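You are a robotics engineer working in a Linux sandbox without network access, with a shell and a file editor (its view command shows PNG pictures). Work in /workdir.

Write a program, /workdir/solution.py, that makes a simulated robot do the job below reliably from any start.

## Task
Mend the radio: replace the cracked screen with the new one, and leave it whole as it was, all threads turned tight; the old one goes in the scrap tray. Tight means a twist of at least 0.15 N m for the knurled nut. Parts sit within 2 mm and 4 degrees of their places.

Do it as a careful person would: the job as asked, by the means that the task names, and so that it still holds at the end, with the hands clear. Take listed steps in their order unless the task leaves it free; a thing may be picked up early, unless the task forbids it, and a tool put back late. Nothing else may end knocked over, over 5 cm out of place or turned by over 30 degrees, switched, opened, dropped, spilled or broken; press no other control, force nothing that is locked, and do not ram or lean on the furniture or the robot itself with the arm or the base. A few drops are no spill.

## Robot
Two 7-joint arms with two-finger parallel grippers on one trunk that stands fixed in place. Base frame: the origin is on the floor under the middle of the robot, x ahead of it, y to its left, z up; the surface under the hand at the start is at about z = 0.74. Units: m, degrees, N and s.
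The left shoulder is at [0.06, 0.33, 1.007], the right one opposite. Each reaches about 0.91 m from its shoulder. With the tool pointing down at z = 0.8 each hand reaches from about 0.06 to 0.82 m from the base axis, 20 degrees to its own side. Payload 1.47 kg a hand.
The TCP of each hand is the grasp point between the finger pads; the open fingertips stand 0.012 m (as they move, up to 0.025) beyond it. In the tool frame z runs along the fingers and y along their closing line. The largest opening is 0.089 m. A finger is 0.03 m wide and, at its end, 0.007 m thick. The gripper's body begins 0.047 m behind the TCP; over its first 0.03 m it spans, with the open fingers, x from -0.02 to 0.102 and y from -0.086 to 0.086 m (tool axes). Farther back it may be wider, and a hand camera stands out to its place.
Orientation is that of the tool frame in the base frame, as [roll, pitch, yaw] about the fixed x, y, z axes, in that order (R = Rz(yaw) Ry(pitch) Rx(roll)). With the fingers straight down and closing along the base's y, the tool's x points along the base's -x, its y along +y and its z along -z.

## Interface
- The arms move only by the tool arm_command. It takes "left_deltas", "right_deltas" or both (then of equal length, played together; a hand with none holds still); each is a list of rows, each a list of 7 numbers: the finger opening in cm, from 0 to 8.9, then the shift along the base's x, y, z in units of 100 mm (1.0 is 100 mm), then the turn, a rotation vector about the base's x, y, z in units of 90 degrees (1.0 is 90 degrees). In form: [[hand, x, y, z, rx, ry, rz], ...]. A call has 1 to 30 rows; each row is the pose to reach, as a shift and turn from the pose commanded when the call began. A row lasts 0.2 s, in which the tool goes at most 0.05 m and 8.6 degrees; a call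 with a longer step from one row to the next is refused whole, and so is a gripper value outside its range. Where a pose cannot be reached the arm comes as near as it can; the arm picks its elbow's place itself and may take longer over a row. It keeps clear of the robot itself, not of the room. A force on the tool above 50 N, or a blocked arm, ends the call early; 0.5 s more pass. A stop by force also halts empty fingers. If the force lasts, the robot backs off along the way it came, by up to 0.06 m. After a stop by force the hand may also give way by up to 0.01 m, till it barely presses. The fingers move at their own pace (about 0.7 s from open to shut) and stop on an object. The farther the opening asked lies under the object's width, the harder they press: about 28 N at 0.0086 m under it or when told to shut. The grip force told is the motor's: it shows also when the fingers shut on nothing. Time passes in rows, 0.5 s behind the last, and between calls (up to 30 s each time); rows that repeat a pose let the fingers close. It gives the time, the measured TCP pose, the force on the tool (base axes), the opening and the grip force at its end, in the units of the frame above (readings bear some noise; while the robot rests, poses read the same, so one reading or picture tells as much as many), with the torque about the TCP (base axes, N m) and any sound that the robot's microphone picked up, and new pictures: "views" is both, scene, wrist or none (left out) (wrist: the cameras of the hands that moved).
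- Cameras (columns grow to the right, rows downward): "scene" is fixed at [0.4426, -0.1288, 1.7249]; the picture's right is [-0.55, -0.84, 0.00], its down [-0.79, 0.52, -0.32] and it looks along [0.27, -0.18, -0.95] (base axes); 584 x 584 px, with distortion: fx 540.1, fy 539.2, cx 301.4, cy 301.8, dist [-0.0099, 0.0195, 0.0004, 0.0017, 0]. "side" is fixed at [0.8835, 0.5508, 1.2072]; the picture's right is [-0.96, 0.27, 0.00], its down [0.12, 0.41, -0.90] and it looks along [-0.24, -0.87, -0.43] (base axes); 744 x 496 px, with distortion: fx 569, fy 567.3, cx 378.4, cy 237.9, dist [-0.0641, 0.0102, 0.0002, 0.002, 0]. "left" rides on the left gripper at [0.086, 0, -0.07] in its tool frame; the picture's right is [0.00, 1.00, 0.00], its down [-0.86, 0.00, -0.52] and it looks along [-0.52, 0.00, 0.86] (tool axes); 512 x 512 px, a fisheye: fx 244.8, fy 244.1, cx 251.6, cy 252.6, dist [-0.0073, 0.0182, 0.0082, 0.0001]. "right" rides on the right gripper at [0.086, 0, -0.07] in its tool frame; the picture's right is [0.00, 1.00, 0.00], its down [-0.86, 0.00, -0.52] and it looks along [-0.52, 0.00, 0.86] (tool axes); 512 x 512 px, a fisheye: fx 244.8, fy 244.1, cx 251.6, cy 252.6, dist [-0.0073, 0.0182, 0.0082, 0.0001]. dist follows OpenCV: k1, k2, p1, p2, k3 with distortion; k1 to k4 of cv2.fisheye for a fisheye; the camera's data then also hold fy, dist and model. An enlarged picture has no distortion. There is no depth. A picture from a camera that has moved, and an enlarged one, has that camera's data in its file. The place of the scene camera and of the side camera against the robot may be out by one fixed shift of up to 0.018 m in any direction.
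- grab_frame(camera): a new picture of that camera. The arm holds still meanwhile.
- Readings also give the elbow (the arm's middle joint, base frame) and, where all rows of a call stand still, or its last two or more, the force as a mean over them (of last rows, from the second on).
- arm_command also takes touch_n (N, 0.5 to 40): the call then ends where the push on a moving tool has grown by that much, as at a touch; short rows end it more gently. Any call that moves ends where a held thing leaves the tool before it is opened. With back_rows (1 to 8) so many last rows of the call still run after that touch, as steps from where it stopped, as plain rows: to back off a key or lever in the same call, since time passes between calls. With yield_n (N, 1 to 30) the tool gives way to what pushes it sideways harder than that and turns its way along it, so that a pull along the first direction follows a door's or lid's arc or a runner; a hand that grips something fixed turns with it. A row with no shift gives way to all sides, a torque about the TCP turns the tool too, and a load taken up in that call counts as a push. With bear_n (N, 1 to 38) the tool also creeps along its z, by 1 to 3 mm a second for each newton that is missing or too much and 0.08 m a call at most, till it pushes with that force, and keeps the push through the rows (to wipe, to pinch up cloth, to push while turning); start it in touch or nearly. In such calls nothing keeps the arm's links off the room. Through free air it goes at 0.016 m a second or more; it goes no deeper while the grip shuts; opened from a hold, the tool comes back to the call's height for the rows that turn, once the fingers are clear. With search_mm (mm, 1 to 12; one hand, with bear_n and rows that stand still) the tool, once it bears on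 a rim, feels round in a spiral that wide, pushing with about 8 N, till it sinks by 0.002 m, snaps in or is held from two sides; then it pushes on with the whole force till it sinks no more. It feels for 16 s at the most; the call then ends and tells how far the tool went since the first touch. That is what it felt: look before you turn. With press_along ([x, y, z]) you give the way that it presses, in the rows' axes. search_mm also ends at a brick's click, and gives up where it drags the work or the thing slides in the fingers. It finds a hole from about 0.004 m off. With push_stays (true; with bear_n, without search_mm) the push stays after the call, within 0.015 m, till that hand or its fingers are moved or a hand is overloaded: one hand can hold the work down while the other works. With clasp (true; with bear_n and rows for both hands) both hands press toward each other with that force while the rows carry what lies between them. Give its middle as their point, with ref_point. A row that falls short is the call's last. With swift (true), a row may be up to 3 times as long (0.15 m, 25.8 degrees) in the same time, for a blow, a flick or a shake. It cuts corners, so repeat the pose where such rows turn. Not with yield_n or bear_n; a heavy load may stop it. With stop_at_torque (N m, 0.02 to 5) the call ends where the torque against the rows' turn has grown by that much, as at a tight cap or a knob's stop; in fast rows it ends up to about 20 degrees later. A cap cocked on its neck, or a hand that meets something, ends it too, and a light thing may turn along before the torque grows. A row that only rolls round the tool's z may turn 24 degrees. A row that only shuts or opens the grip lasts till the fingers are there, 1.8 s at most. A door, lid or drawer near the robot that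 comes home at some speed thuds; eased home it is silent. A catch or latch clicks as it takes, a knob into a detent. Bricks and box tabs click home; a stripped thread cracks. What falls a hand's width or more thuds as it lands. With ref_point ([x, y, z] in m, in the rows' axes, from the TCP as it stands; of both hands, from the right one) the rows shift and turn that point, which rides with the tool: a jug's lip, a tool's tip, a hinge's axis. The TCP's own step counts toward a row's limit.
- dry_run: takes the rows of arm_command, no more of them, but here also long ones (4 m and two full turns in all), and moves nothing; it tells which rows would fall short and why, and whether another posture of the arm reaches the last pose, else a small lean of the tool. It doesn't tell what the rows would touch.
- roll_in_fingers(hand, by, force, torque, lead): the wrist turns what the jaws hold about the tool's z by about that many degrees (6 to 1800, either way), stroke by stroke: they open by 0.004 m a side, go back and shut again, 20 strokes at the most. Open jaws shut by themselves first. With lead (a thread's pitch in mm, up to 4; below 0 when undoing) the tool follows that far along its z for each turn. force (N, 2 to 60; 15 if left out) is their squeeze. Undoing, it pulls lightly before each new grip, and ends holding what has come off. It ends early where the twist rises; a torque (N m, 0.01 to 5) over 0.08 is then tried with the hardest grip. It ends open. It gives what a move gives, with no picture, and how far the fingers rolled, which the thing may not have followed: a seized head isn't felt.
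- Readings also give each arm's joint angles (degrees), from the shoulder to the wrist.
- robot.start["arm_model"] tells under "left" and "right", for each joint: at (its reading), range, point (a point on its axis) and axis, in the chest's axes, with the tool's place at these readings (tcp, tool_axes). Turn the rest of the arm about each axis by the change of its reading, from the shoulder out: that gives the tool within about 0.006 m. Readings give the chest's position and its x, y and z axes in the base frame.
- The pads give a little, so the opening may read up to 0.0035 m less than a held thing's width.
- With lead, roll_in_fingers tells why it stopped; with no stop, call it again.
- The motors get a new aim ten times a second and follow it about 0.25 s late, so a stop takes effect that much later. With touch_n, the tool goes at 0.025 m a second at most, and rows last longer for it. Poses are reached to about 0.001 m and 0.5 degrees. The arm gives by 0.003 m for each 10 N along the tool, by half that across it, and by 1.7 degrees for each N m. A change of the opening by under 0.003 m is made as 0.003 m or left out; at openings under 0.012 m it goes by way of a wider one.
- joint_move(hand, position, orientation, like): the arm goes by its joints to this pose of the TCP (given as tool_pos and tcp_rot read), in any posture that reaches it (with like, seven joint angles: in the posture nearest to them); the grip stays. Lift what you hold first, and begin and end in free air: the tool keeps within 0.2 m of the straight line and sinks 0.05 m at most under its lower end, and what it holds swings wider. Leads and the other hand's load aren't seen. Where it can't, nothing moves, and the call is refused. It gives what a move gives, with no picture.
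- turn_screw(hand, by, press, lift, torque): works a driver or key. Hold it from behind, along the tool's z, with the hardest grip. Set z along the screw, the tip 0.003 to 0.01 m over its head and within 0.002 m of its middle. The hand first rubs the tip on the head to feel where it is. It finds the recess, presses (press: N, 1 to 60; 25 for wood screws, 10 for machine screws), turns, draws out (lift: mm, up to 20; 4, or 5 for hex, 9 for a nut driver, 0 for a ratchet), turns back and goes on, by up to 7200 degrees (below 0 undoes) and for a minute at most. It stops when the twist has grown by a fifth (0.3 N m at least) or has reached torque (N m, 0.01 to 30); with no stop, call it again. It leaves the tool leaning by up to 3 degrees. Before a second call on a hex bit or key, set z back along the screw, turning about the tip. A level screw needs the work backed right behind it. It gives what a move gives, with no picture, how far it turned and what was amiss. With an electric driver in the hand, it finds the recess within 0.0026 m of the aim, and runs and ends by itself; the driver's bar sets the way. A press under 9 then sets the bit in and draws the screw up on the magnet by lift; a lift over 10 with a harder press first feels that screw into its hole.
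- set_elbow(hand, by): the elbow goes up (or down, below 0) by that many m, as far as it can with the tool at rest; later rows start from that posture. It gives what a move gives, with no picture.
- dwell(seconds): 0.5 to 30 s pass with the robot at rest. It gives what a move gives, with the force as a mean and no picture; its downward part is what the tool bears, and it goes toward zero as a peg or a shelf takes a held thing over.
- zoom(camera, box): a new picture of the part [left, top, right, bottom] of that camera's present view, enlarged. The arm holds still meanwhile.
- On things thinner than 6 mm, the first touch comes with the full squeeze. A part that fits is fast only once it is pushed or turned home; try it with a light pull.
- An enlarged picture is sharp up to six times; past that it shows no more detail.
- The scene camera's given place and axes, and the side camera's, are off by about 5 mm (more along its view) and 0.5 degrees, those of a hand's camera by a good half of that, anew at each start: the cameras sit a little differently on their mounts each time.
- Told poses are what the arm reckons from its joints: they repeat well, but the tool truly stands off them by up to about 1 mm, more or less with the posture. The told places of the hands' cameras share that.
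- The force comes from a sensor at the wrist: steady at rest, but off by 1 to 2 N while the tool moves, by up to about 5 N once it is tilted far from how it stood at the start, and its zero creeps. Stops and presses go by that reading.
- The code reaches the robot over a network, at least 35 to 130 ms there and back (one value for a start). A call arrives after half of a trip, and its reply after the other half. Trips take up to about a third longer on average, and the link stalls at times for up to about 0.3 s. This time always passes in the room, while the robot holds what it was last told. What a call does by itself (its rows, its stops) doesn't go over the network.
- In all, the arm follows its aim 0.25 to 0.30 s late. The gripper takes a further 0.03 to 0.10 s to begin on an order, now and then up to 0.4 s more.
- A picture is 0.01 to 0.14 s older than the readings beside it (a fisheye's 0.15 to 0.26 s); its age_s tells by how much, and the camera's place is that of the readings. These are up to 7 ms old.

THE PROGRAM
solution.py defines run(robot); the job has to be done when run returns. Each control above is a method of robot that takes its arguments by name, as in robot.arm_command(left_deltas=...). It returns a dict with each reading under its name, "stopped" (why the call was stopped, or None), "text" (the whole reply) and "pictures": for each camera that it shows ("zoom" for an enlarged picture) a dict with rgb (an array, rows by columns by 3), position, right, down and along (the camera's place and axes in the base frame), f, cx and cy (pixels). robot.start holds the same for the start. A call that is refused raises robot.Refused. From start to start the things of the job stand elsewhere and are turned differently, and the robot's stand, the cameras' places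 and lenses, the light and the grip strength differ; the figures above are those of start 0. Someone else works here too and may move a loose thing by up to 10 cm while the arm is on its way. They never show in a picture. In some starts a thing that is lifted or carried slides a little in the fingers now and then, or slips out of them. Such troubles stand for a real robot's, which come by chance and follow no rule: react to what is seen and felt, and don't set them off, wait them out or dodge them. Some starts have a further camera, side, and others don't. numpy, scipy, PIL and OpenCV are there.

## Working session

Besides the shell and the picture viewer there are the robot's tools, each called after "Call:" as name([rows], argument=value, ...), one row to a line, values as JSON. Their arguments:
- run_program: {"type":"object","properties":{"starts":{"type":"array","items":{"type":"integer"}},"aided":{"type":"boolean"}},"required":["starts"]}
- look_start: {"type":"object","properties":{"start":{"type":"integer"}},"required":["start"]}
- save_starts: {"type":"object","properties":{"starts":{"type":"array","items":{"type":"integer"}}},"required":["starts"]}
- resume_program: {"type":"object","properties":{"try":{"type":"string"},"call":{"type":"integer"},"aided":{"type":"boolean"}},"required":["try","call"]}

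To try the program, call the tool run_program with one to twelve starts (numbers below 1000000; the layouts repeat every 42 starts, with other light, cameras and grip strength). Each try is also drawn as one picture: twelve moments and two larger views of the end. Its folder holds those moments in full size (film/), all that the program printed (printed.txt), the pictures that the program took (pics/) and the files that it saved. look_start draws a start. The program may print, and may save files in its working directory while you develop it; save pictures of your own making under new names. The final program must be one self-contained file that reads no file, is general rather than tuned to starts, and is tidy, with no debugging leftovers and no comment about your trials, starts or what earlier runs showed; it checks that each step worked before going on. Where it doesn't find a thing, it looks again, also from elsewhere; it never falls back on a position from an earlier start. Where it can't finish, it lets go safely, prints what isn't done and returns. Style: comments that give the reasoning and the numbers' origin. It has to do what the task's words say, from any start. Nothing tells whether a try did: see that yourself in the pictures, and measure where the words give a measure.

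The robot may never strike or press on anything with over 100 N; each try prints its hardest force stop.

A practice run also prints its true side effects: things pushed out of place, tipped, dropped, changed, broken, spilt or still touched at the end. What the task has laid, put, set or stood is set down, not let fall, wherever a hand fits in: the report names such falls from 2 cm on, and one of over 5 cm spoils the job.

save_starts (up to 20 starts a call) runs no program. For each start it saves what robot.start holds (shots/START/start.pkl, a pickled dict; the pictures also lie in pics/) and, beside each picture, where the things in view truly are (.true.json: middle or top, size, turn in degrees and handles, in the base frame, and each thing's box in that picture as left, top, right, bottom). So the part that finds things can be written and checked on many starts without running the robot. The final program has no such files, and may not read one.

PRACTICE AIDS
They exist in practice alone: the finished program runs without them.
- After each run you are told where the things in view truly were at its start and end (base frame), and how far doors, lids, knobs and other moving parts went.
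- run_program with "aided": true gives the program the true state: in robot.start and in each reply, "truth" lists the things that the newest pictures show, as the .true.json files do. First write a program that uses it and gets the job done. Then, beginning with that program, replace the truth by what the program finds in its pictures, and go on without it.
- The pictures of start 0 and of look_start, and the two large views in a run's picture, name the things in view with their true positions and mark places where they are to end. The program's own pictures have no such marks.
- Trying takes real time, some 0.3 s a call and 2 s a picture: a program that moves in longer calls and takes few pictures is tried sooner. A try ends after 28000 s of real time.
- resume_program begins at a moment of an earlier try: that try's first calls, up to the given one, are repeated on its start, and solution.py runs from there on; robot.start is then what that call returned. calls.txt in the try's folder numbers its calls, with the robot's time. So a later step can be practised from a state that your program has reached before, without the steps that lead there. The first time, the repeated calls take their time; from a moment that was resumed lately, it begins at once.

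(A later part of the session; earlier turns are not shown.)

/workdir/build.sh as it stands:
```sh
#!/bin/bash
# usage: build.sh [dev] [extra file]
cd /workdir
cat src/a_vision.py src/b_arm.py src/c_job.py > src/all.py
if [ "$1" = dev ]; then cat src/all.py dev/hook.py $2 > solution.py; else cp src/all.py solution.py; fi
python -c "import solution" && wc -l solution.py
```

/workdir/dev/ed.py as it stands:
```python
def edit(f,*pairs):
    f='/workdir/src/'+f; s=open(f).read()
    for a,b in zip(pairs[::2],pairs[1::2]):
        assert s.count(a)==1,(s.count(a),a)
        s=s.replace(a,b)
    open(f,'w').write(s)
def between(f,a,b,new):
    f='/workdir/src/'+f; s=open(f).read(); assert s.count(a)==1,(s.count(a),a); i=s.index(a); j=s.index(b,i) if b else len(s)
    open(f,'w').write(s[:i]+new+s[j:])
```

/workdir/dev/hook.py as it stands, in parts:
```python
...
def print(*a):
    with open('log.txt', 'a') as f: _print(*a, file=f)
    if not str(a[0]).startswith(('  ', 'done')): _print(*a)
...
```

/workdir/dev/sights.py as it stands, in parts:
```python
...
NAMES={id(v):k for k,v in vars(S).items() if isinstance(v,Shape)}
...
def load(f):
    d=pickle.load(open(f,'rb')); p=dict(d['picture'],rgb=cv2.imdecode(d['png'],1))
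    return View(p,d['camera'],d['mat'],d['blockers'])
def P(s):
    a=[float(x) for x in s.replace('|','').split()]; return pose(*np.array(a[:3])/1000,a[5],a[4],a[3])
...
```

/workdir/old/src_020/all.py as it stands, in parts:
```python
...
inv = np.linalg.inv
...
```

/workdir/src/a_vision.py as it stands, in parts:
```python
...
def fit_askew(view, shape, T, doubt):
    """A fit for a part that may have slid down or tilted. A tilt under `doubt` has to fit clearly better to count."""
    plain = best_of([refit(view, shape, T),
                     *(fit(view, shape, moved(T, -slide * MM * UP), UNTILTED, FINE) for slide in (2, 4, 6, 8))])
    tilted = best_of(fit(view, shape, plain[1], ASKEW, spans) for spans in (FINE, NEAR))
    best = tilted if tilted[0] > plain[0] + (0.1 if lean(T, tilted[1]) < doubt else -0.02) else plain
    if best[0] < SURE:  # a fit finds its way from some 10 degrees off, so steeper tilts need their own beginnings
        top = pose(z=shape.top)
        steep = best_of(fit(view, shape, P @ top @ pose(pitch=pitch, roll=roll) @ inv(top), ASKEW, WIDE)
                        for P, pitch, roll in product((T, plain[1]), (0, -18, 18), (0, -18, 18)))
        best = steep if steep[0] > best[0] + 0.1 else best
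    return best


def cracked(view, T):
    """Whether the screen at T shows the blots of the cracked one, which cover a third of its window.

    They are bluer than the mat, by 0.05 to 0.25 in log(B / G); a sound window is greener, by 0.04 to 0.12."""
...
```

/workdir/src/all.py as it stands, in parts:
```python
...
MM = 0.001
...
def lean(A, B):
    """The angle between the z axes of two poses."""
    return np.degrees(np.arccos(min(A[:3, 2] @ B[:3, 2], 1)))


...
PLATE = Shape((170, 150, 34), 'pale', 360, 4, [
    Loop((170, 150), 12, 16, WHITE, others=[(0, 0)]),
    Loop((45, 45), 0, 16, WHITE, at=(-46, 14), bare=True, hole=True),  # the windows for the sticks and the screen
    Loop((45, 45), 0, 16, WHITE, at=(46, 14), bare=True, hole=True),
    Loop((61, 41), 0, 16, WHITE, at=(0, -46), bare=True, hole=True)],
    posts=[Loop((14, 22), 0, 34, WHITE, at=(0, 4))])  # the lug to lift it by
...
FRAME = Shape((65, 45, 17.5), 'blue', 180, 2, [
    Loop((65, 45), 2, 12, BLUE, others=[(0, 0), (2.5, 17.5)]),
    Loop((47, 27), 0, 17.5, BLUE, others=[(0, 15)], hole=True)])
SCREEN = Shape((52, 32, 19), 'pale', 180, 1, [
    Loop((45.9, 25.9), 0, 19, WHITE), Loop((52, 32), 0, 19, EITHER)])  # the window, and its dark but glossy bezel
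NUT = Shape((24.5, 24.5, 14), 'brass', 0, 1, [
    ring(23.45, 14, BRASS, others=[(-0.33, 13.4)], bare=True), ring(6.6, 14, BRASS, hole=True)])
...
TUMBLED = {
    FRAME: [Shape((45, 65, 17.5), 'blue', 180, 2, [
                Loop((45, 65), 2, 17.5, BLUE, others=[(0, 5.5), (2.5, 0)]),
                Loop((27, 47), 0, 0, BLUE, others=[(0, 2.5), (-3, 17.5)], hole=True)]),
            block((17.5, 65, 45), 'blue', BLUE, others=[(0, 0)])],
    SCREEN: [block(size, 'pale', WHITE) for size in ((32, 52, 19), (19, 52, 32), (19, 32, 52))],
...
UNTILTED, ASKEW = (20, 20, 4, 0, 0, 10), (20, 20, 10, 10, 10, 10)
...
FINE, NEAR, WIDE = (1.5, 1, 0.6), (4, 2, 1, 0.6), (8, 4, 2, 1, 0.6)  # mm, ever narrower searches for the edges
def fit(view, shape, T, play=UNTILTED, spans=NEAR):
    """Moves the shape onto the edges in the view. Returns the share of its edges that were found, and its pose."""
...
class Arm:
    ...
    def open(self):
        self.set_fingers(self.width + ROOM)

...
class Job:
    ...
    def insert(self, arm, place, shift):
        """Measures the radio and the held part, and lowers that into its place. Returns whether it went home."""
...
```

View /workdir/v/m.png

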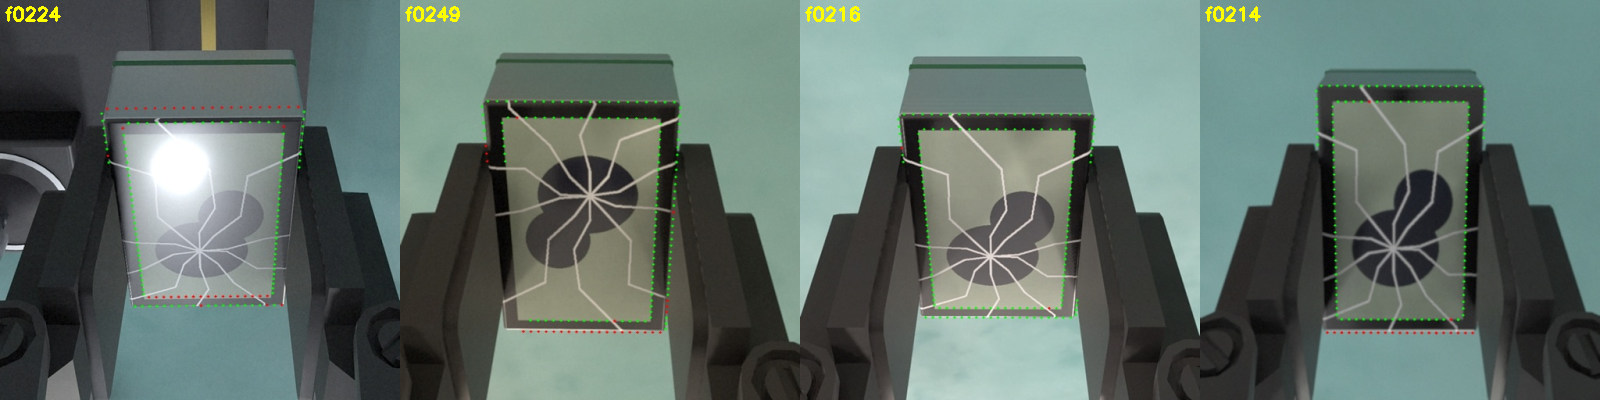

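```bash
cd /workdir && cat > dev/q162.py <<'EOF'
import sys,os; sys.path[:0]=['/workdir/src','/workdir/dev']
from sights import *
SH={v:k for k,v in NAMES.items()}
import ctypes
ALL={NAMES[id(s)]:s for s in [PLATE,FRAME,SCREEN,NUT,*[t for ts in TUMBLED.values() for t in ts]]}
def sh(T): return '(%.1f %.1f %.1f | %.1f %.1f %.1f)' % (*(T[:3, 3] * 1000), *Rotation.from_matrix(T[:3, :3]).as_euler('xyz', degrees=True))
n=0
for f in sorted(glob.glob('runs/0[2-9]*/log.txt')):
    run=f.split('/')[1]
    for l in open(f):
        m=re.search(r'askew (\w+) (\S+) \(([^)]*)\) d \(([^)]*)\) q (\S+) pic (\d+)',l)
        if not m or m[1] not in ALL: continue
        B=P(m[3]); E=B@inv(P(m[4])); q=float(m[5])
        if (B-E)[2,3]<1.5*MM or lean(B,E)>5 or q<.45: continue
        fn=f'runs/{run}/v{int(m[6]):04d}.pkl'
        if not os.path.exists(fn): continue
        try: v=load(fn)
        except Exception: continue
        n+=1
        q0,T0=fit(v,ALL[m[1]],E,UNTILTED,FINE)
        if (B-T0)[2,3]>3*MM and q<q0+.1: print(run,m[6],m[1],m[2],'best %.2f'%q,sh(inv(E)@B),'stayed %.2f'%q0,sh(inv(E)@T0))
print(n)
EOF
python dev/q162.py
```

```text
022_start0 337 SCREEN measure_hold<install best 0.89 (5.7 -1.0 6.2 | 0.1 -1.6 -0.2) stayed 0.90 (0.1 -0.0 -0.3 | 0.0 0.0 -0.1)
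022_start0 360 SCREEN measure_hold<pick best 0.82 (3.1 -0.3 4.3 | 0.0 0.0 0.0) stayed 0.91 (0.2 0.3 0.2 | 0.0 0.0 -0.0)
022_start0 392 SCREEN measure_hold<install best 0.90 (5.9 -1.0 6.3 | -0.1 -1.5 -0.1) stayed 0.90 (0.1 0.0 -0.2 | 0.0 0.0 0.1)
022_start0 419 SCREEN measure_hold<install best 0.89 (5.8 -0.9 6.3 | -0.0 -1.5 -0.2) stayed 0.90 (0.1 0.1 -0.3 | -0.0 0.0 -0.0)
035_start147 244 SCREEN sight<look best 0.57 (-5.9 13.3 15.2 | -0.0 0.0 0.1) stayed 0.53 (-2.6 -0.2 1.1 | -0.0 0.0 -0.7)
035_start147 1070 SCREEN sight<look best 0.55 (-5.6 14.2 15.9 | -0.0 0.0 0.2) stayed 0.52 (-2.2 0.7 1.6 | -0.0 0.0 -0.5)
035_start147 1188 SCREEN sight<look best 0.46 (-2.1 0.7 5.6 | 0.0 0.0 -1.7) stayed 0.44 (-0.4 0.0 1.5 | 0.0 0.0 0.7)
035_start147 1216 SCREEN_edge sight<look best 0.70 (-0.5 -1.5 2.5 | 0.0 0.0 0.0) stayed 0.63 (0.1 0.0 -0.6 | 0.0 0.0 -0.0)
035_start147 1523 SCREEN sight<suggested best 0.60 (-6.4 6.1 7.8 | -1.3 2.3 0.8) stayed 0.50 (-1.5 1.8 2.1 | 0.0 0.0 0.5)
044_start228 36 SCREEN sight<suggested best 0.46 (-0.6 -0.2 3.7 | 0.0 0.0 0.0) stayed 0.38 (0.4 0.0 -0.5 | 0.0 0.0 0.1)
045_start161 318 SCREEN measure_hold<insert best 0.81 (4.0 1.3 5.5 | 0.0 0.0 -0.1) stayed 0.77 (-0.4 -0.1 -0.4 | 0.0 0.0 0.1)
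238
```

```bash
cd /workdir && cat > /tmp/e3.py <<'EOF'
import sys; sys.path.insert(0,'/workdir/dev')
from ed import edit
edit('a_vision.py',
'''        best = steep if steep[0] > best[0] + 0.1 else best
    return best
''',
'''        best = steep if steep[0] > best[0] + 0.1 else best

    # Glare can wash out a screen's window. Its edges then also fit those of the bezel, as if it lay 6 mm higher.
    stayed = fit(view, shape, T, UNTILTED, FINE)
    risen = (best[1] - stayed[1])[2, 3] > 3 * MM and lean(T, best[1]) < 5
    return stayed if risen and best[0] < stayed[0] + 0.1 else best
''')
EOF
python /tmp/e3.py && ./build.sh && python - <<'EOF'
import sys; sys.path[:0]=['/workdir/src','/workdir/dev']
import os; os.chdir('/workdir')
from sights import *
def entry(run,n):
    for l in open(f'runs/{run}/log.txt'):
        m=re.search(r'askew (\w+) measure_hold<(\w+) \(([^)]*)\) d \(([^)]*)\) q (\S+) pic (\d+)',l)
        if m and int(m[6])==n: return m[1],P(m[3])@inv(P(m[4]))
name,E=entry('045_start161',318); q,T=fit_askew(load('runs/045_start161/v0318.pkl'),SCREEN,E,1.5); print(q,(inv(E)@T)[:3,3]*1000)
EOF
python dev/mock.py | tail -3; ./build.sh dev dev/drop.py
```

```text
1420 solution.py
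0.7733333333333333 [-0.36729137 -0.09312903 -0.3612532 ]
39 OK t 637 tilt 0 {'right'} [] ['the radio is mended']
40 OK t 643 tilt 0 {'right'} [] ['the radio is mended']
41 OK t 648 tilt 0 {'right'} [] ['the radio is mended']
1544 solution.py
```

Call:
run_program(starts=[172,173,174,175,176,177,178,179,180,181,182,183], aided=true)

```text
start 172: the program ran to its end; ended at 802 s after 483 calls; force stops 0; side effects: none; picture: runs/046_start172/film.png
truly, at the start (base frame, m): radio body middle [0.632, -0.178, 0.773], turned -140.0 degrees; new screen middle [0.577, 0.003, 0.749], turned 131.0 degrees; screen frame middle [0.59, -0.128, 0.775], turned -140.0 degrees; face plate middle [0.619, -0.163, 0.783], turned -140.0 degrees; knurled nut middle [0.636, -0.084, 0.789], turned -140.0 degrees; knurled nut middle [0.538, -0.166, 0.789], turned -140.0 degrees; cracked screen middle [0.59, -0.128, 0.77], turned -140.0 degrees; scrap top [0.711, 0.052, 0.744], turned -70.0 degrees; scrap tray middle [0.711, 0.052, 0.752], turned -70.0 degrees
truly, at the end (base frame, m): radio body middle [0.632, -0.178, 0.773], turned -141.0 degrees; new screen middle [0.59, -0.127, 0.77], turned -141.0 degrees; screen frame middle [0.59, -0.127, 0.775], turned -141.0 degrees; face plate middle [0.62, -0.162, 0.783], turned -141.0 degrees; knurled nut middle [0.637, -0.083, 0.789], turned -64.0 degrees; knurled nut middle [0.538, -0.165, 0.789], turned -89.0 degrees; cracked screen middle [0.711, 0.053, 0.753], turned 157.0 degrees; scrap top [0.711, 0.052, 0.744], turned -70.0 degrees
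DROP screen frame lifting #172 (589.4 -127.6 804.8 | 0.0 -0.3 -140.0)
take out the screen frame: the screen frame slipped out of the fingers
DROP right nut lifting #391 (419.6 -155.3 756.6 | 0.0 0.0 17.6)
screw the right nut on tight: the right nut slipped out of the fingers
the radio is mended
END clock 801.5 calls 483

start 173: the program ran to its end; ended at 911 s after 543 calls; force stops 0; side effects: none; picture: runs/046_start173/film.png
truly, at the start (base frame, m): radio body middle [0.639, -0.284, 0.773], turned -120.0 degrees; new screen middle [0.535, -0.084, 0.749], turned 163.0 degrees; screen frame middle [0.583, -0.25, 0.775], turned -120.0 degrees; face plate middle [0.622, -0.274, 0.783], turned -120.0 degrees; knurled nut middle [0.612, -0.193, 0.789], turned -120.0 degrees; knurled nut middle [0.547, -0.304, 0.789], turned -120.0 degrees; cracked screen middle [0.583, -0.25, 0.77], turned -120.0 degrees; scrap top [0.449, 0.06, 0.744], turned 39.0 degrees; scrap tray middle [0.449, 0.06, 0.752], turned 39.0 degrees
truly, at the end (base frame, m): radio body middle [0.64, -0.283, 0.773], turned -121.0 degrees; new screen middle [0.584, -0.25, 0.77], turned -121.0 degrees; screen frame middle [0.584, -0.249, 0.775], turned -121.0 degrees; face plate middle [0.623, -0.273, 0.783], turned -121.0 degrees; knurled nut middle [0.613, -0.193, 0.789], turned 112.0 degrees; knurled nut middle [0.547, -0.303, 0.789], turned -73.0 degrees; cracked screen middle [0.448, 0.059, 0.753], turned -135.0 degrees; scrap top [0.449, 0.06, 0.744], turned 39.0 degrees
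DROP cracked screen carrying #197 (559.4 -198.8 816.3 | -0.4 0.0 -119.9)
put the cracked screen in the scrap tray: the cracked screen slipped out of the fingers
DROP screen frame lifting #276 (600.6 -473.8 779.7 | 0.0 0.0 -119.9)
fit the screen frame: the screen frame slipped out of the fingers
DROP left nut carrying #340 (624.7 -159.2 816.5 | 0.1 -0.1 15.3)
screw the left nut on tight: the left nut slipped out of the fingers
DROP right nut lifting #452 (504.5 -434.3 762.3 | 0.0 0.0 -3.0)
screw the right nut on tight: the right nut slipped out of the fingers
the radio is mended
END clock 911.4 calls 543

start 174: the program ran to its end; ended at 868 s after 525 calls; force stops 0; side effects: none; picture: runs/046_start174/film.png
truly, at the start (base frame, m): radio body middle [0.585, -0.184, 0.773], turned -123.0 degrees; new screen middle [0.581, -0.008, 0.749], turned 145.0 degrees; screen frame middle [0.53, -0.148, 0.775], turned -123.0 degrees; face plate middle [0.569, -0.173, 0.783], turned -123.0 degrees; knurled nut middle [0.561, -0.092, 0.789], turned -123.0 degrees; knurled nut middle [0.492, -0.2, 0.789], turned -123.0 degrees; cracked screen middle [0.53, -0.148, 0.77], turned -123.0 degrees; scrap top [0.643, 0.157, 0.744], turned -72.0 degrees; scrap tray middle [0.643, 0.157, 0.752], turned -72.0 degrees
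truly, at the end (base frame, m): radio body middle [0.585, -0.182, 0.773], turned -124.0 degrees; new screen middle [0.53, -0.146, 0.77], turned 56.0 degrees; screen frame middle [0.53, -0.146, 0.775], turned -123.0 degrees; face plate middle [0.569, -0.171, 0.783], turned -124.0 degrees; knurled nut middle [0.562, -0.09, 0.789], turned -63.0 degrees; knurled nut middle [0.491, -0.197, 0.789], turned -78.0 degrees; cracked screen middle [0.641, 0.156, 0.753], turned -17.0 degrees; scrap top [0.643, 0.157, 0.744], turned -72.0 degrees
DROP screen frame lifting #172 (529.0 -147.9 795.6 | 0.0 0.1 -122.3)
take out the screen frame: the screen frame slipped out of the fingers
DROP screen frame carrying #186 (394.5 -76.0 815.7 | 0.0 0.0 -122.2)
take out the screen frame: the screen frame slipped out of the fingers
DROP cracked screen lifting #203 (529.1 -148.8 775.0 | 0.0 0.0 -122.4)
put the cracked screen in the scrap tray: the cracked screen slipped out of the fingers
DROP cracked screen carrying #240 (433.0 -91.4 816.1 | 0.1 -0.0 -122.3)
put the cracked screen in the scrap tray: the cracked screen slipped out of the fingers
the radio is mended
END clock 868.3 calls 525

start 175: the program ran to its end; ended at 939 s after 567 calls; force stops 0; side effects: none; picture: runs/046_start175/film.png
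truly, at the start (base frame, m): radio body middle [0.547, -0.168, 0.773], turned -159.0 degrees; new screen middle [0.4, 0.102, 0.749], turned 95.0 degrees; screen frame middle [0.524, -0.107, 0.775], turned -159.0 degrees; face plate middle [0.541, -0.15, 0.783], turned -159.0 degrees; knurled nut middle [0.583, -0.081, 0.789], turned -159.0 degrees; knurled nut middle [0.463, -0.126, 0.789], turned -159.0 degrees; cracked screen middle [0.524, -0.107, 0.77], turned -159.0 degrees; scrap top [0.674, 0.13, 0.744], turned 136.0 degrees; scrap tray middle [0.674, 0.13, 0.752], turned 136.0 degrees
truly, at the end (base frame, m): radio body middle [0.548, -0.168, 0.773], turned -161.0 degrees; new screen middle [0.526, -0.106, 0.77], turned 19.0 degrees; screen frame middle [0.526, -0.106, 0.775], turned -161.0 degrees; face plate middle [0.541, -0.149, 0.783], turned -161.0 degrees; knurled nut middle [0.585, -0.081, 0.789], turned -106.0 degrees; knurled nut middle [0.464, -0.123, 0.789], turned -170.0 degrees; cracked screen middle [0.674, 0.13, 0.753], turned 162.0 degrees; scrap top [0.674, 0.13, 0.744], turned 136.0 degrees
DROP right nut carrying #140 (433.4 -116.7 815.6 | 0.1 -0.1 20.8)
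unscrew the right nut: the right nut slipped out of the fingers
DROP new screen lifting #290 (400.5 102.0 753.2 | -0.1 -0.0 95.2)
fit the new screen: the new screen slipped out of the fingers
DROP right nut lifting #464 (474.3 -505.2 768.4 | 0.0 0.0 -21.0)
screw the right nut on tight: the right nut slipped out of the fingers
the radio is mended
END clock 939.1 calls 567

start 176: the program ran to its end; ended at 825 s after 509 calls; force stops 0; side effects: none; picture: runs/046_start176/film.png
truly, at the start (base frame, m): radio body middle [0.574, -0.186, 0.773], turned -75.0 degrees; new screen middle [0.652, -0.031, 0.749], turned 117.0 degrees; screen frame middle [0.511, -0.203, 0.775], turned -75.0 degrees; face plate middle [0.555, -0.191, 0.783], turned -75.0 degrees; knurled nut middle [0.49, -0.143, 0.789], turned -75.0 degrees; knurled nut middle [0.524, -0.266, 0.789], turned -75.0 degrees; cracked screen middle [0.511, -0.203, 0.77], turned -75.0 degrees; scrap top [0.351, -0.004, 0.744], turned -132.0 degrees; scrap tray middle [0.351, -0.004, 0.752], turned -132.0 degrees
truly, at the end (base frame, m): radio body middle [0.571, -0.185, 0.773], turned -76.0 degrees; new screen middle [0.508, -0.202, 0.77], turned 104.0 degrees; screen frame middle [0.508, -0.201, 0.775], turned -76.0 degrees; face plate middle [0.552, -0.189, 0.783], turned -76.0 degrees; knurled nut middle [0.488, -0.14, 0.789], turned -23.0 degrees; knurled nut middle [0.519, -0.264, 0.789], turned -24.0 degrees; cracked screen middle [0.351, -0.004, 0.753], turned -132.0 degrees; scrap top [0.351, -0.004, 0.744], turned -132.0 degrees
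DROP left nut lifting #84 (489.7 -142.1 806.4 | 0.0 0.1 173.9)
unscrew the left nut: the left nut slipped out of the fingers
DROP right nut carrying #167 (540.3 -363.2 816.0 | 0.0 0.0 11.4)
unscrew the right nut: the right nut slipped out of the fingers
take out the face plate: the face plate slipped out of the fingers
DROP face plate carrying #195 (448.1 -270.0 816.5 | -3.7 2.4 -73.9)
take out the face plate: the face plate slipped out of the fingers
DROP face plate lifting #206 (451.6 -270.6 809.5 | 20.8 0.1 -74.7)
take out the face plate: the face plate slipped out of the fingers
the radio is mended
END clock 825.2 calls 509

start 177: the program ran to its end; ended at 949 s after 560 calls; force stops 0; side effects: none; picture: runs/046_start177/film.png
truly, at the start (base frame, m): radio body middle [0.709, -0.266, 0.773], turned -50.0 degrees; new screen middle [0.586, -0.062, 0.749], turned 20.0 degrees; screen frame middle [0.658, -0.308, 0.775], turned -50.0 degrees; face plate middle [0.694, -0.279, 0.783], turned -50.0 degrees; knurled nut middle [0.614, -0.262, 0.789], turned -50.0 degrees; knurled nut middle [0.696, -0.36, 0.789], turned -50.0 degrees; cracked screen middle [0.658, -0.308, 0.77], turned -50.0 degrees; scrap top [0.741, 0.158, 0.744], turned -61.0 degrees; scrap tray middle [0.741, 0.158, 0.752], turned -61.0 degrees
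truly, at the end (base frame, m): radio body middle [0.707, -0.267, 0.773], turned -51.0 degrees; new screen middle [0.656, -0.309, 0.77], turned 129.0 degrees; screen frame middle [0.656, -0.309, 0.775], turned -51.0 degrees; face plate middle [0.691, -0.28, 0.783], turned -51.0 degrees; knurled nut middle [0.612, -0.262, 0.789], turned -23.0 degrees; knurled nut middle [0.693, -0.361, 0.789], turned 20.0 degrees; cracked screen middle [0.741, 0.158, 0.753], turned -14.0 degrees; scrap top [0.741, 0.158, 0.744], turned -61.0 degrees
DROP right nut lifting #142 (695.7 -359.4 815.0 | -0.1 0.1 131.2)
unscrew the right nut: the right nut slipped out of the fingers
DROP right nut carrying #165 (715.1 -450.5 816.5 | 0.1 0.1 -14.9)
unscrew the right nut: the right nut slipped out of the fingers
DROP new screen carrying #262 (625.9 -202.8 816.3 | 0.1 -0.0 19.5)
fit the new screen: the new screen slipped out of the fingers
DROP new screen lifting #313 (514.7 -77.8 784.5 | 0.0 0.0 28.6)
fit the new screen: the new screen slipped out of the fingers
the radio is mended
END clock 948.5 calls 560

start 178: the program ran to its end; ended at 862 s after 520 calls; force stops 0; side effects: none; picture: runs/046_start178/film.png
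truly, at the start (base frame, m): radio body middle [0.67, -0.248, 0.773], turned -89.0 degrees; new screen middle [0.648, -0.016, 0.749], turned -89.0 degrees; screen frame middle [0.604, -0.249, 0.775], turned -89.0 degrees; face plate middle [0.65, -0.248, 0.783], turned -89.0 degrees; knurled nut middle [0.599, -0.185, 0.789], turned -89.0 degrees; knurled nut middle [0.601, -0.313, 0.789], turned -89.0 degrees; cracked screen middle [0.604, -0.249, 0.77], turned -89.0 degrees; scrap top [0.817, 0.002, 0.744], turned 65.0 degrees
truly, at the end (base frame, m): radio body middle [0.668, -0.247, 0.773], turned -90.0 degrees; new screen middle [0.602, -0.248, 0.77], turned -90.0 degrees; screen frame middle [0.602, -0.247, 0.775], turned -90.0 degrees; face plate middle [0.648, -0.247, 0.783], turned -90.0 degrees; knurled nut middle [0.598, -0.184, 0.789], turned -32.0 degrees; knurled nut middle [0.598, -0.312, 0.789], turned -32.0 degrees; cracked screen middle [0.818, 0.002, 0.753], turned -25.0 degrees; scrap top [0.817, 0.002, 0.744], turned 65.0 degrees
DROP face plate lifting #159 (649.0 -247.0 780.1 | -0.0 0.1 -89.9)
take out the face plate: the face plate slipped out of the fingers
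DROP face plate carrying #173 (541.9 -456.6 815.7 | 0.0 0.0 -89.7)
take out the face plate: the face plate slipped out of the fingers
DROP cracked screen lifting #208 (602.8 -246.3 777.0 | 0.0 0.1 -89.5)
put the cracked screen in the scrap tray: the cracked screen slipped out of the fingers
DROP cracked screen lifting #244 (739.5 -425.9 776.0 | 0.1 0.0 -89.2)
put the cracked screen in the scrap tray: the cracked screen slipped out of the fingers
the radio is mended
END clock 862.5 calls 520

start 179: the program ran to its end; ended at 920 s after 554 calls; force stops 0; side effects: none; picture: runs/046_start179/film.png
truly, at the start (base frame, m): radio body middle [0.678, -0.206, 0.773], turned -138.0 degrees; new screen middle [0.773, -0.007, 0.749], turned -36.0 degrees; screen frame middle [0.634, -0.157, 0.775], turned -138.0 degrees; face plate middle [0.665, -0.192, 0.783], turned -138.0 degrees; knurled nut middle [0.679, -0.112, 0.789], turned -138.0 degrees; knurled nut middle [0.584, -0.197, 0.789], turned -138.0 degrees; cracked screen middle [0.634, -0.157, 0.77], turned -138.0 degrees; scrap top [0.717, 0.262, 0.744], turned -96.0 degrees
truly, at the end (base frame, m): radio body middle [0.678, -0.205, 0.773], turned -138.0 degrees; new screen middle [0.634, -0.157, 0.77], turned 42.0 degrees; screen frame middle [0.634, -0.157, 0.775], turned -137.0 degrees; face plate middle [0.665, -0.19, 0.783], turned -138.0 degrees; knurled nut middle [0.679, -0.111, 0.789], turned -150.0 degrees; knurled nut middle [0.584, -0.197, 0.789], turned -92.0 degrees; cracked screen middle [0.716, 0.263, 0.753], turned 174.0 degrees; scrap top [0.717, 0.262, 0.744], turned -96.0 degrees
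DROP left nut lifting #86 (679.8 -113.2 811.4 | -0.1 0.2 166.5)
unscrew the left nut: the left nut slipped out of the fingers
DROP left nut carrying #104 (663.5 -128.8 816.2 | 0.0 0.0 166.5)
unscrew the left nut: the left nut slipped out of the fingers
DROP left nut lifting #117 (665.9 -126.8 817.0 | 0.0 0.0 166.5)
unscrew the left nut: the left nut slipped out of the fingers
DROP left nut lifting #168 (490.8 -33.0 770.2 | 0.0 0.1 34.0)
unscrew the left nut: the left nut slipped out of the fingers
the radio is mended
END clock 920.2 calls 554

start 180: the program ran to its end; ended at 617 s after 306 calls; force stops 0; side effects: none; picture: runs/046_start180/film.png
truly, at the start (base frame, m): radio body middle [0.398, -0.092, 0.773], turned -76.0 degrees; new screen middle [0.424, 0.072, 0.749], turned -177.0 degrees; screen frame middle [0.334, -0.108, 0.775], turned -76.0 degrees; face plate middle [0.378, -0.097, 0.783], turned -76.0 degrees; knurled nut middle [0.314, -0.047, 0.789], turned -76.0 degrees; knurled nut middle [0.346, -0.171, 0.789], turned -76.0 degrees; cracked screen middle [0.334, -0.108, 0.77], turned -76.0 degrees; scrap top [0.618, 0.022, 0.744], turned -98.0 degrees; scrap tray middle [0.618, 0.022, 0.752], turned -98.0 degrees; leaflet middle [0.822, -0.086, 0.873], turned -98.0 degrees
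truly, at the end (base frame, m): radio body middle [0.398, -0.091, 0.773], turned -75.0 degrees; new screen middle [0.424, 0.072, 0.749], turned -177.0 degrees; screen frame middle [0.334, -0.108, 0.775], turned -75.0 degrees; face plate middle [0.378, -0.097, 0.783], turned -75.0 degrees; knurled nut middle [0.314, -0.034, 0.794], turned -177.0 degrees; knurled nut middle [0.346, -0.171, 0.789], turned -75.0 degrees; cracked screen middle [0.334, -0.108, 0.77], turned -75.0 degrees; scrap top [0.618, 0.022, 0.744], turned -98.0 degrees
DROP left nut lifting #81 (314.3 -47.0 816.1 | 0.0 0.0 -171.7)
unscrew the left nut: the left nut slipped out of the fingers
DROP left nut lifting #103 (314.1 -46.9 808.6 | -0.1 0.0 -169.8)
unscrew the left nut: the left nut slipped out of the fingers
DROP left nut lifting #126 (313.2 -46.8 805.5 | -0.2 -0.1 173.5)
unscrew the left nut: the left nut slipped out of the fingers
unscrew the left nut: the left nut is nowhere to be seen
unscrew the left nut: something is in the way of the fingers at the left nut
unscrew the left nut: something is in the way of the fingers at the left nut
unscrew the left nut: something is in the way of the fingers at the left nut
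unscrew the left nut: the left nut is out of reach
not done: unscrew the left nut; unscrew the right nut; take out the face plate; take out the screen frame; put the cracked screen in the scrap tray; fit the new screen; fit the screen frame; fit the face plate; screw the left nut on tight; screw the right nut on tight; see that the cracked screen still lies in the tray
END clock 617.1 calls 306

start 181: the program ran to its end; ended at 1021 s after 622 calls; force stops 0; side effects: none; picture: runs/046_start181/film.png
truly, at the start (base frame, m): radio body middle [0.672, -0.114, 0.773], turned -91.0 degrees; new screen middle [0.406, 0.133, 0.749], turned 106.0 degrees; screen frame middle [0.606, -0.113, 0.775], turned -91.0 degrees; face plate middle [0.652, -0.114, 0.783], turned -91.0 degrees; knurled nut middle [0.603, -0.049, 0.789], turned -91.0 degrees; knurled nut middle [0.601, -0.177, 0.789], turned -91.0 degrees; cracked screen middle [0.606, -0.113, 0.77], turned -91.0 degrees; scrap top [0.631, 0.126, 0.744], turned 2.0 degrees; scrap tray middle [0.631, 0.126, 0.752], turned 2.0 degrees
truly, at the end (base frame, m): radio body middle [0.671, -0.112, 0.773], turned -91.0 degrees; new screen middle [0.605, -0.11, 0.77], turned 89.0 degrees; screen frame middle [0.606, -0.11, 0.775], turned -91.0 degrees; face plate middle [0.651, -0.111, 0.783], turned -91.0 degrees; knurled nut middle [0.602, -0.046, 0.789], turned -85.0 degrees; knurled nut middle [0.6, -0.174, 0.789], turned -33.0 degrees; cracked screen middle [0.63, 0.126, 0.753], turned 160.0 degrees; scrap top [0.631, 0.126, 0.744], turned 2.0 degrees
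unscrew the left nut: the left nut slipped out of the fingers
DROP left nut lifting #95 (513.3 -213.3 756.7 | 0.0 0.0 35.5)
unscrew the left nut: the left nut slipped out of the fingers
unscrew the left nut: the fingers did not shut on the left nut
DROP right nut carrying #224 (612.7 -287.1 816.3 | -0.1 -0.2 19.9)
unscrew the right nut: the right nut slipped out of the fingers
DROP face plate lifting #241 (653.5 -112.5 800.0 | 0.0 0.0 -90.7)
take out the face plate: the face plate slipped out of the fingers
DROP face plate lifting #252 (653.5 -112.4 806.4 | 0.0 0.0 -90.6)
take out the face plate: the face plate slipped out of the fingers
fit the face plate: the face plate slipped out of the fingers
the radio is mended
END clock 1021.3 calls 622

start 182: the program ran to its end; ended at 752 s after 473 calls; force stops 0; side effects: none; picture: runs/046_start182/film.png
truly, at the start (base frame, m): radio body middle [0.697, -0.429, 0.773], turned -30.0 degrees; new screen middle [0.707, -0.22, 0.749], turned 11.0 degrees; screen frame middle [0.664, -0.486, 0.775], turned -30.0 degrees; face plate middle [0.687, -0.446, 0.783], turned -30.0 degrees; knurled nut middle [0.607, -0.457, 0.789], turned -30.0 degrees; knurled nut middle [0.718, -0.521, 0.789], turned -30.0 degrees; cracked screen middle [0.664, -0.486, 0.77], turned -30.0 degrees; scrap top [0.612, -0.091, 0.744], turned -16.0 degrees; scrap tray middle [0.612, -0.091, 0.752], turned -16.0 degrees
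truly, at the end (base frame, m): radio body middle [0.695, -0.429, 0.773], turned -31.0 degrees; new screen middle [0.662, -0.485, 0.77], turned -31.0 degrees; screen frame middle [0.662, -0.485, 0.775], turned -31.0 degrees; face plate middle [0.685, -0.446, 0.783], turned -31.0 degrees; knurled nut middle [0.604, -0.456, 0.789], turned 11.0 degrees; knurled nut middle [0.714, -0.521, 0.789], turned 8.0 degrees; cracked screen middle [0.612, -0.091, 0.753], turned 23.0 degrees; scrap top [0.612, -0.091, 0.744], turned -16.0 degrees
DROP new screen lifting #220 (707.1 -221.3 764.0 | 0.0 0.0 10.6)
fit the new screen: the new screen slipped out of the fingers
DROP screen frame lifting #260 (550.4 -559.9 766.3 | 0.0 0.1 -30.9)
fit the screen frame: the screen frame slipped out of the fingers
the radio is mended
END clock 752.0 calls 473

start 183: the program ran to its end; ended at 936 s after 558 calls; force stops 0; side effects: none; picture: runs/046_start183/film.png
truly, at the start (base frame, m): radio body middle [0.67, -0.221, 0.773], turned -44.0 degrees; new screen middle [0.674, -0.013, 0.749], turned 152.0 degrees; screen frame middle [0.625, -0.268, 0.775], turned -44.0 degrees; face plate middle [0.657, -0.235, 0.783], turned -44.0 degrees; knurled nut middle [0.576, -0.227, 0.789], turned -44.0 degrees; knurled nut middle [0.668, -0.315, 0.789], turned -44.0 degrees; cracked screen middle [0.625, -0.268, 0.77], turned -44.0 degrees; scrap top [0.86, 0.164, 0.744], turned -133.0 degrees
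truly, at the end (base frame, m): radio body middle [0.67, -0.221, 0.773], turned -44.0 degrees; new screen middle [0.624, -0.269, 0.77], turned -44.0 degrees; screen frame middle [0.625, -0.269, 0.775], turned -44.0 degrees; face plate middle [0.657, -0.236, 0.783], turned -44.0 degrees; knurled nut middle [0.575, -0.227, 0.789], turned 22.0 degrees; knurled nut middle [0.667, -0.316, 0.789], turned 18.0 degrees; cracked screen middle [0.86, 0.164, 0.753], turned -12.0 degrees; scrap top [0.86, 0.164, 0.744], turned -133.0 degrees
DROP screen frame carrying #180 (596.0 -233.4 816.5 | 0.0 0.0 -44.9)
take out the screen frame: the screen frame slipped out of the fingers
DROP new screen carrying #260 (640.9 -185.1 815.7 | 0.0 0.1 151.5)
fit the new screen: the new screen slipped out of the fingers
DROP new screen lifting #279 (714.0 -109.2 758.3 | 0.0 0.0 140.2)
fit the new screen: the new screen slipped out of the fingers
DROP new screen carrying #299 (711.9 -104.1 816.0 | 0.0 0.0 140.4)
fit the new screen: the new screen slipped out of the fingers
the radio is mended
END clock 936.4 calls 558
```

```bash
cd /workdir && awk '/#126 /{f=1} f' runs/046_start180/log.txt | grep -v "try_level" | cut -c1-200 | sed -n '1,30p'; echo ...; grep -n -B14 "something is in the way\|out of reach" runs/046_start180/log.txt | grep -v try_level | cut -c1-220; ls runs/046_start180/f0*.jpg | tail -30
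```

```text
DROP left nut lifting #126 (313.2 -46.8 805.5 | -0.2 -0.1 173.5)
    [ 214.9 #127] r set_fingers 1 [3.65 0.   0.   0.   0.   0.   0.  ]  -> [313.3 -46.9 833.5] [179.8, -0.2, 173.5] F [0.2, 0.4, 0.1] Mz 0.0 w 0.036 g 0.0 j -16 -9 65 -135 | 
    [ 216.0 #128] r set_fingers 1 [0. 0. 0. 0. 0. 0. 0.]  -> [313.3 -47.  833.4] [179.8, -0.2, 173.5] F [0.0, 0.2, 0.1] Mz -0.01 w 0.0 g 21.7 j -16 -9 65 -135 | 
unscrew the left nut: the left nut slipped out of the fingers
    [ 217.2 #129] r set_fingers 1 [4.15 0.   0.   0.   0.   0.   0.  ]  -> [313.3 -47.  833.4] [179.8, -0.2, 173.5] F [0.0, 0.4, 0.0] Mz -0.01 w 0.0416 g 0.0 j -16 -9 65 -135 | 
    [ 218.1 #130] r move 1 [ 4.15  0.    0.   10.6   0.    0.    0.  ]  -> [313.9 -47.3 843.6] [179.8, -0.1, 173.5] F [-0.1, 0.3, 0.3] Mz -0.01 w 0.0416 g 0.1 j -16 -12 64 -138 | 
    [ 223.0 #131] r move 21 [   4.15   52.9   -58.41   78.     -0.31    0.18 -137.24]  -> [ 366.6 -105.3  921.6] [-179.7, 0.0, 36.2] F [0.3, 0.2, -0.1] Mz -0.01 w 0.0416 g 0.1 j -39 -40 66 -32 | 
    [ 225.1 #133] r move 6 [  4.15 -79.77  28.67 -43.88  -0.07  -0.06  11.95]  -> [286.8 -77.  877.7] [180.0, 0.3, 47.9] F [0.0, 0.1, 0.2] Mz 0.0 w 0.0416 g 0.0 j -22 -45 67 -36 | 
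  [ 225.1 #134] askew NUT sight<look (301.3 -39.3 772.9 | -30.1 -26.4 177.5) d (12.7 -6.1 -1.1 | -30.1 -26.4 4.0) q 0.29 pic 134
  [ 225.1 #134] askew NUT sight<look (311.4 -29.7 784.9 | 0.7 -16.5 173.5) d (4.2 0.8 -2.7 | 0.7 -16.5 0.0) q 0.54 pic 134
  [ 225.1 #134] askew NUT_flip sight<look (305.3 -35.9 756.2 | 0.0 0.0 173.5) d (-0.0 -0.0 0.1 | 0.0 0.0 -0.0) q 0.40 pic 134
  [ 225.1 #134] askew NUT_edge sight<look (313.2 -36.8 772.0 | -0.5 -3.3 -85.5) d (-0.4 0.9 7.6 | -0.5 -3.3 -0.4) q 0.98 pic 134
    [ 229.0 #135] r move 4 [ 4.15  0.48  9.74 -3.67  0.07 -0.06  1.08]  -> [286.8 -67.6 874.3] [180.0, 0.3, 49.2] F [0.4, 0.1, 0.2] Mz 0.0 w 0.0416 g 0.1 j -23 -44 69 -36 | 
  [ 229.0 #136] askew NUT_edge sight<look (314.4 -34.6 781.4 | -1.2 -1.3 -86.3) d (-1.5 1.2 9.6 | -0.7 2.0 -0.8) q 0.73 pic 136
  [ 229.0 #136] askew NUT sight<look (310.6 -36.1 764.4 | 0.0 0.0 -85.5) d (0.3 -0.2 -0.7 | 0.0 0.0 0.0) q 0.42 pic 136
  [ 229.0 #136] askew NUT_flip sight<look (312.3 -34.2 774.5 | 0.0 0.0 -85.5) d (1.5 -0.5 -6.5 | 0.0 0.0 0.0) q 0.42 pic 136
  [ 229.0 #136] askew NUT_edge sight<look (313.5 -39.7 770.9 | 0.0 0.0 -84.7) d (-0.4 0.6 2.0 | 0.0 0.0 -0.2) q 0.68 pic 136
    [ 233.6 #137] r move 6 [ 4.15 26.2  20.33 95.74  0.07 -0.06 -1.  ]  -> [313.7 -47.2 969.5] [-180.0, 0.1, 48.4] F [-0.1, 0.3, 0.1] Mz -0.01 w 0.0416 g 0.2 j -27 -43 61 -33 | 
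  [ 233.6 #138] cand NUT 0.80(343 -193 740) 0.70(304 -42 740) 0.19(274 -190 740) 0.19(170 -97 740)
  [ 233.6 #138] cand NUT_flip 0.77(342 -195 740) 0.70(304 -43 740) 0.25(273 -192 740) 0.24(167 -98 740)
  [ 233.6 #138] cand NUT_edge 0.80(342 -192 740) 0.75(304 -42 740) 0.24(269 -190 740) 0.24(168 -91 740)
  [ 233.6 #138] cand NUT 0.72(345 -180 766) 0.71(311 -37 766) 0.18(168 -71 766) 0.18(165 -114 766)
  [ 233.6 #138] cand NUT_flip 0.71(345 -181 766) 0.70(310 -37 766) 0.21(167 -73 766) 0.20(300 -191 766)
  [ 233.6 #138] cand NUT_edge 0.83(310 -37 766) 0.65(345 -186 766) 0.61(347 -172 766) 0.23(260 -193 766)
  [ 233.6 #138] cand NUT 0.85(347 -162 787) 0.65(316 -32 787) 0.19(461 102 787) 0.18(165 -121 787)
  [ 233.6 #138] cand NUT_flip 0.84(347 -165 787) 0.64(315 -33 787) 0.17(258 -194 787) 0.17(165 -118 787)
  [ 233.6 #138] cand NUT_edge 0.81(316 -32 787) 0.67(351 -163 787) 0.23(340 -172 787) 0.23(166 -123 787)
    [ 236.7 #139] r move 4 [ 4.15 -3.15  9.09  0.15  0.02 -0.02  1.16]  -> [310.  -37.6 969.5] [-180.0, 0.1, 49.4] F [0.1, -0.3, 0.0] Mz 0.0 w 0.0416 g 0.1 j -27 -42 62 -32 | 
  [ 236.7 #140] askew NUT_edge sight<suggested (311.4 -37.3 765.5 | -1.8 2.3 -85.2) d (-0.5 1.3 -0.5 | -1.8 2.3 -1.2) q 0.68 pic 140
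  [ 236.7 #140] askew NUT sight<suggested (315.8 -28.8 788.1 | 0.0 0.0 -84.0) d (-0.1 0.1 0.3 | 0.0 0.0 0.0) q 0.47 pic 140
...
1284-  [ 476.6 #243] askew NUT_edge sight<look (314.1 -38.9 773.0 | 0.6 -7.4 -84.5) d (0.1 0.2 -1.2 | 0.0 0.0 0.6) q 0.84 pic 243
1285-  [ 476.6 #243] askew NUT sight<look (309.8 -36.5 760.5 | 0.0 0.0 -85.1) d (1.3 -1.5 -5.6 | 0.0 0.0 0.0) q 0.43 pic 243
1286-  [ 476.6 #243] askew NUT_flip sight<look (309.6 -36.8 764.4 | 0.0 0.0 -85.1) d (0.3 -0.5 -1.7 | 0.0 0.0 0.0) q 0.43 pic 243
1287-  [ 476.6 #243] askew NUT_edge sight<look (313.9 -39.1 772.5 | 0.0 0.0 -85.8) d (-0.2 0.3 1.1 | 0.0 0.0 -0.2) q 0.66 pic 243
1288-  [ 476.6 #243] spot left nut (300.0 125.0 740.0 | 0.0 0.0 0.0)
1289-    [ 483.5 #244] r move 13 [  4.15  27.05  20.   -32.45  26.82  -9.09  45.83]  -> [314.6 -48.2 844.2] [179.1, -27.5, 96.1] F [0.0, -0.6, -0.5] Mz -0.01 w 0.0416 g 0.1 j 59 -11 -16 -96 | 
1290-  [ 483.5 #245] fit NUT_edge confirm<pick (316.0 -39.5 770.2 | 0.8 -7.4 -86.7) d (0.4 1.8 -2.8 | 0.0 0.0 -2.2) q 0.91 pic 245
1291-    [ 485.1 #246] r move 4 [ 4.15  1.33 -0.22 -0.06  0.06 -0.21 -2.2 ]  -> [316.5 -49.  844.1] [179.1, -27.5, 94.1] F [0.3, -0.4, -0.6] Mz 0.0 w 0.0416 g 0.1 j 59 -12 -16 -94 | 
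1292-    [ 487.6 #247] r move 9 [  4.15  -0.13   0.06 -40.15   0.02  -0.01  -0.08] {'touch_n': 5} -> [316.8 -49.1 810.2] [179.2, -27.5, 93.6] F [0.6, -1.4, 0.9] Mz 0.03 w 0.0416 g 0.3 j 62 -4 -18 -108 | stopped in row 9 
1293-    [ 488.8 #248] r move 2 [ 4.15 -0.02  0.01 -6.33  0.02 -0.01 -0.08] {'touch_n': 5} -> [316.6 -49.3 810.1] [179.2, -27.5, 93.6] F [0.5, -1.1, 0.9] Mz 0.03 w 0.0416 g 0.1 j 62 -4 -18 -108 | stopped in row 2 (right 
1294:unscrew the left nut: something is in the way of the fingers at the left nut
--
1317-  [ 495.6 #253] askew NUT_edge sight<look (314.7 -35.3 781.8 | -1.1 -3.6 -86.0) d (-3.7 -1.0 7.8 | -1.1 -3.6 0.7) q 0.73 pic 253
1318-  [ 495.6 #253] askew NUT sight<look (311.9 -28.5 785.5 | -15.7 8.9 -83.9) d (-1.1 -4.2 -2.5 | -15.7 8.9 2.8) q 0.55 pic 253
1319-  [ 495.6 #253] askew NUT_flip sight<look (307.8 -35.7 765.6 | 0.0 0.0 -86.7) d (0.1 -0.3 -0.4 | 0.0 0.0 0.0) q 0.43 pic 253
1320-  [ 495.6 #253] askew NUT_edge sight<look (312.5 -39.0 771.1 | -3.9 -6.9 -85.1) d (-1.6 1.5 16.7 | -3.9 -6.9 -2.5) q 0.91 pic 253
1321-  [ 495.6 #253] spot left nut (300.0 125.0 740.0 | 0.0 0.0 0.0)
1322-    [ 502.5 #254] r move 12 [  4.15  26.29  14.   -32.11  23.64  -3.75  44.4 ]  -> [316.3 -54.7 844.2] [-175.8, -22.9, 92.6] F [0.0, -0.3, -0.3] Mz -0.01 w 0.0416 g 0.1 j 49 -10 -9 -86 | 
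1323-  [ 502.5 #255] fit NUT_edge confirm<pick (313.2 -40.2 768.2 | -3.7 -7.0 -86.7) d (0.9 0.8 -3.0 | 0.0 0.0 -1.5) q 0.59 pic 255
1324-    [ 504.2 #256] r move 4 [ 4.15  0.15 -0.72 -0.06 -0.06 -0.19 -1.46]  -> [316.5 -55.8 844.3] [-175.8, -22.9, 91.3] F [0.1, -0.2, -0.2] Mz 0.0 w 0.0416 g 0.0 j 49 -10 -9 -84 | 
1325-    [ 506.7 #257] r move 9 [  4.15  -0.09   0.04 -41.08   0.    -0.05  -0.02] {'touch_n': 5} -> [316.2 -55.7 811.4] [-176.0, -22.9, 91.4] F [-0.1, -0.4, 0.0] Mz 0.0 w 0.0416 g 0.1 j 51 -4 -9 -94 | stopped in row 9 (
1326-    [ 507.8 #258] r move 2 [ 4.15 -0.02  0.01 -8.39  0.   -0.05 -0.02] {'touch_n': 5} -> [316.4 -55.6 810.9] [-176.1, -22.9, 91.4] F [-0.5, -1.3, 2.1] Mz -0.04 w 0.0416 g 0.1 j 51 -4 -9 -94 | stopped in row 2 (right
1327:unscrew the left nut: something is in the way of the fingers at the left nut
--
1350-  [ 514.5 #263] askew NUT_edge sight<look (317.7 -38.7 774.4 | 18.4 -9.0 -87.7) d (-0.6 4.4 0.4 | 18.4 -9.0 -1.0) q 0.86 pic 263
1351-  [ 514.5 #263] askew NUT sight<look (311.6 -28.0 787.3 | -17.3 9.9 -84.0) d (-1.6 -4.2 -0.3 | -17.3 9.9 2.7) q 0.54 pic 263
1352-  [ 514.5 #263] askew NUT_flip sight<look (313.3 -29.4 788.9 | -12.4 4.5 -82.9) d (-8.4 6.7 33.2 | -12.4 4.5 3.7) q 0.51 pic 263
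1353-  [ 514.5 #263] askew NUT_edge sight<look (312.4 -38.8 770.3 | -4.0 -5.8 -85.0) d (-1.7 1.0 15.8 | -4.0 -5.8 -2.1) q 0.93 pic 263
1354-  [ 514.5 #263] spot left nut (300.0 125.0 740.0 | 0.0 0.0 0.0)
1355-    [ 521.8 #264] r move 13 [  4.15  29.07  10.98 -32.08  34.46  -7.2   43.16]  -> [316.2 -58.7 844.1] [-175.3, -34.2, 92.1] F [0.3, -0.4, -0.7] Mz 0.01 w 0.0416 g 0.0 j 61 -11 -26 -106 | 
1356-  [ 521.8 #265] fit NUT_edge confirm<pick (314.3 -36.9 774.9 | -3.8 -5.9 -86.2) d (-1.3 1.7 4.9 | 0.0 0.0 -1.2) q 0.91 pic 265
1357-    [ 523.4 #266] r move 4 [ 4.15  1.18  1.54 -0.03 -0.12 -0.11 -1.21]  -> [317.1 -57.6 844.3] [-175.3, -34.2, 90.8] F [0.0, -0.6, -0.5] Mz -0.02 w 0.0416 g 0.1 j 62 -11 -25 -106 | 
1358-    [ 525.9 #267] r move 9 [  4.15   0.08   0.09 -42.8   -0.07  -0.03  -0.  ] {'touch_n': 5} -> [318.2 -57.1 811.6] [-175.4, -34.1, 90.8] F [-0.1, -1.3, 0.4] Mz -0.02 w 0.0416 g 0.0 j 64 -4 -26 -118 | stopped in row
1359-    [ 527.0 #268] r move 3 [  4.15   0.02   0.02 -10.31  -0.07  -0.03  -0.  ] {'touch_n': 5} -> [318.2 -57.3 811.5] [-175.6, -34.3, 90.8] F [-0.3, -1.3, 1.4] Mz 0.0 w 0.0416 g 0.1 j 64 -4 -26 -118 | stopped in row 2
1360:unscrew the left nut: something is in the way of the fingers at the left nut
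--
1704-  [ 609.8 #305] askew NUT sight<look (887.3 52.5 840.6 | 27.1 43.9 9.9) d (-3.3 -0.5 1.7 | -1.1 5.6 -0.1) q 1.00 pic 305
1705-  [ 609.8 #305] askew NUT sight<look (937.2 65.0 734.1 | -18.4 -21.4 7.8) d (8.4 -2.2 -5.7 | -18.4 -21.4 1.2) q 0.57 pic 305
1706-  [ 609.8 #305] askew NUT_flip sight<look (926.7 62.2 765.0 | -3.8 -24.0 6.8) d (7.0 -0.7 -0.8 | -3.8 -24.0 0.2) q 0.52 pic 305
1707-  [ 609.8 #305] askew NUT_edge sight<look (908.9 55.7 796.3 | 0.0 0.0 -28.5) d (0.1 0.2 -0.3 | 0.0 0.0 0.6) q 0.70 pic 305
1708:unscrew the left nut: the left nut is out of reach
runs/046_start180/f0225.jpg
runs/046_start180/f0227.jpg
runs/046_start180/f0231.jpg
runs/046_start180/f0233.jpg
runs/046_start180/f0235.jpg
runs/046_start180/f0239.jpg
runs/046_start180/f0241.jpg
runs/046_start180/f0243.jpg
runs/046_start180/f0245.jpg
runs/046_start180/f0251.jpg
runs/046_start180/f0253.jpg
runs/046_start180/f0255.jpg
runs/046_start180/f0261.jpg
runs/046_start180/f0263.jpg
runs/046_start180/f0265.jpg
runs/046_start180/f0271.jpg
runs/046_start180/f0273.jpg
runs/046_start180/f0277.jpg
runs/046_start180/f0279.jpg
runs/046_start180/f0281.jpg
runs/046_start180/f0285.jpg
runs/046_start180/f0287.jpg
runs/046_start180/f0289.jpg
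runs/046_start180/f0292.jpg
runs/046_start180/f0295.jpg
runs/046_start180/f0297.jpg
runs/046_start180/f0299.jpg
runs/046_start180/f0301.jpg
runs/046_start180/f0303.jpg
runs/046_start180/f0305.jpg
```

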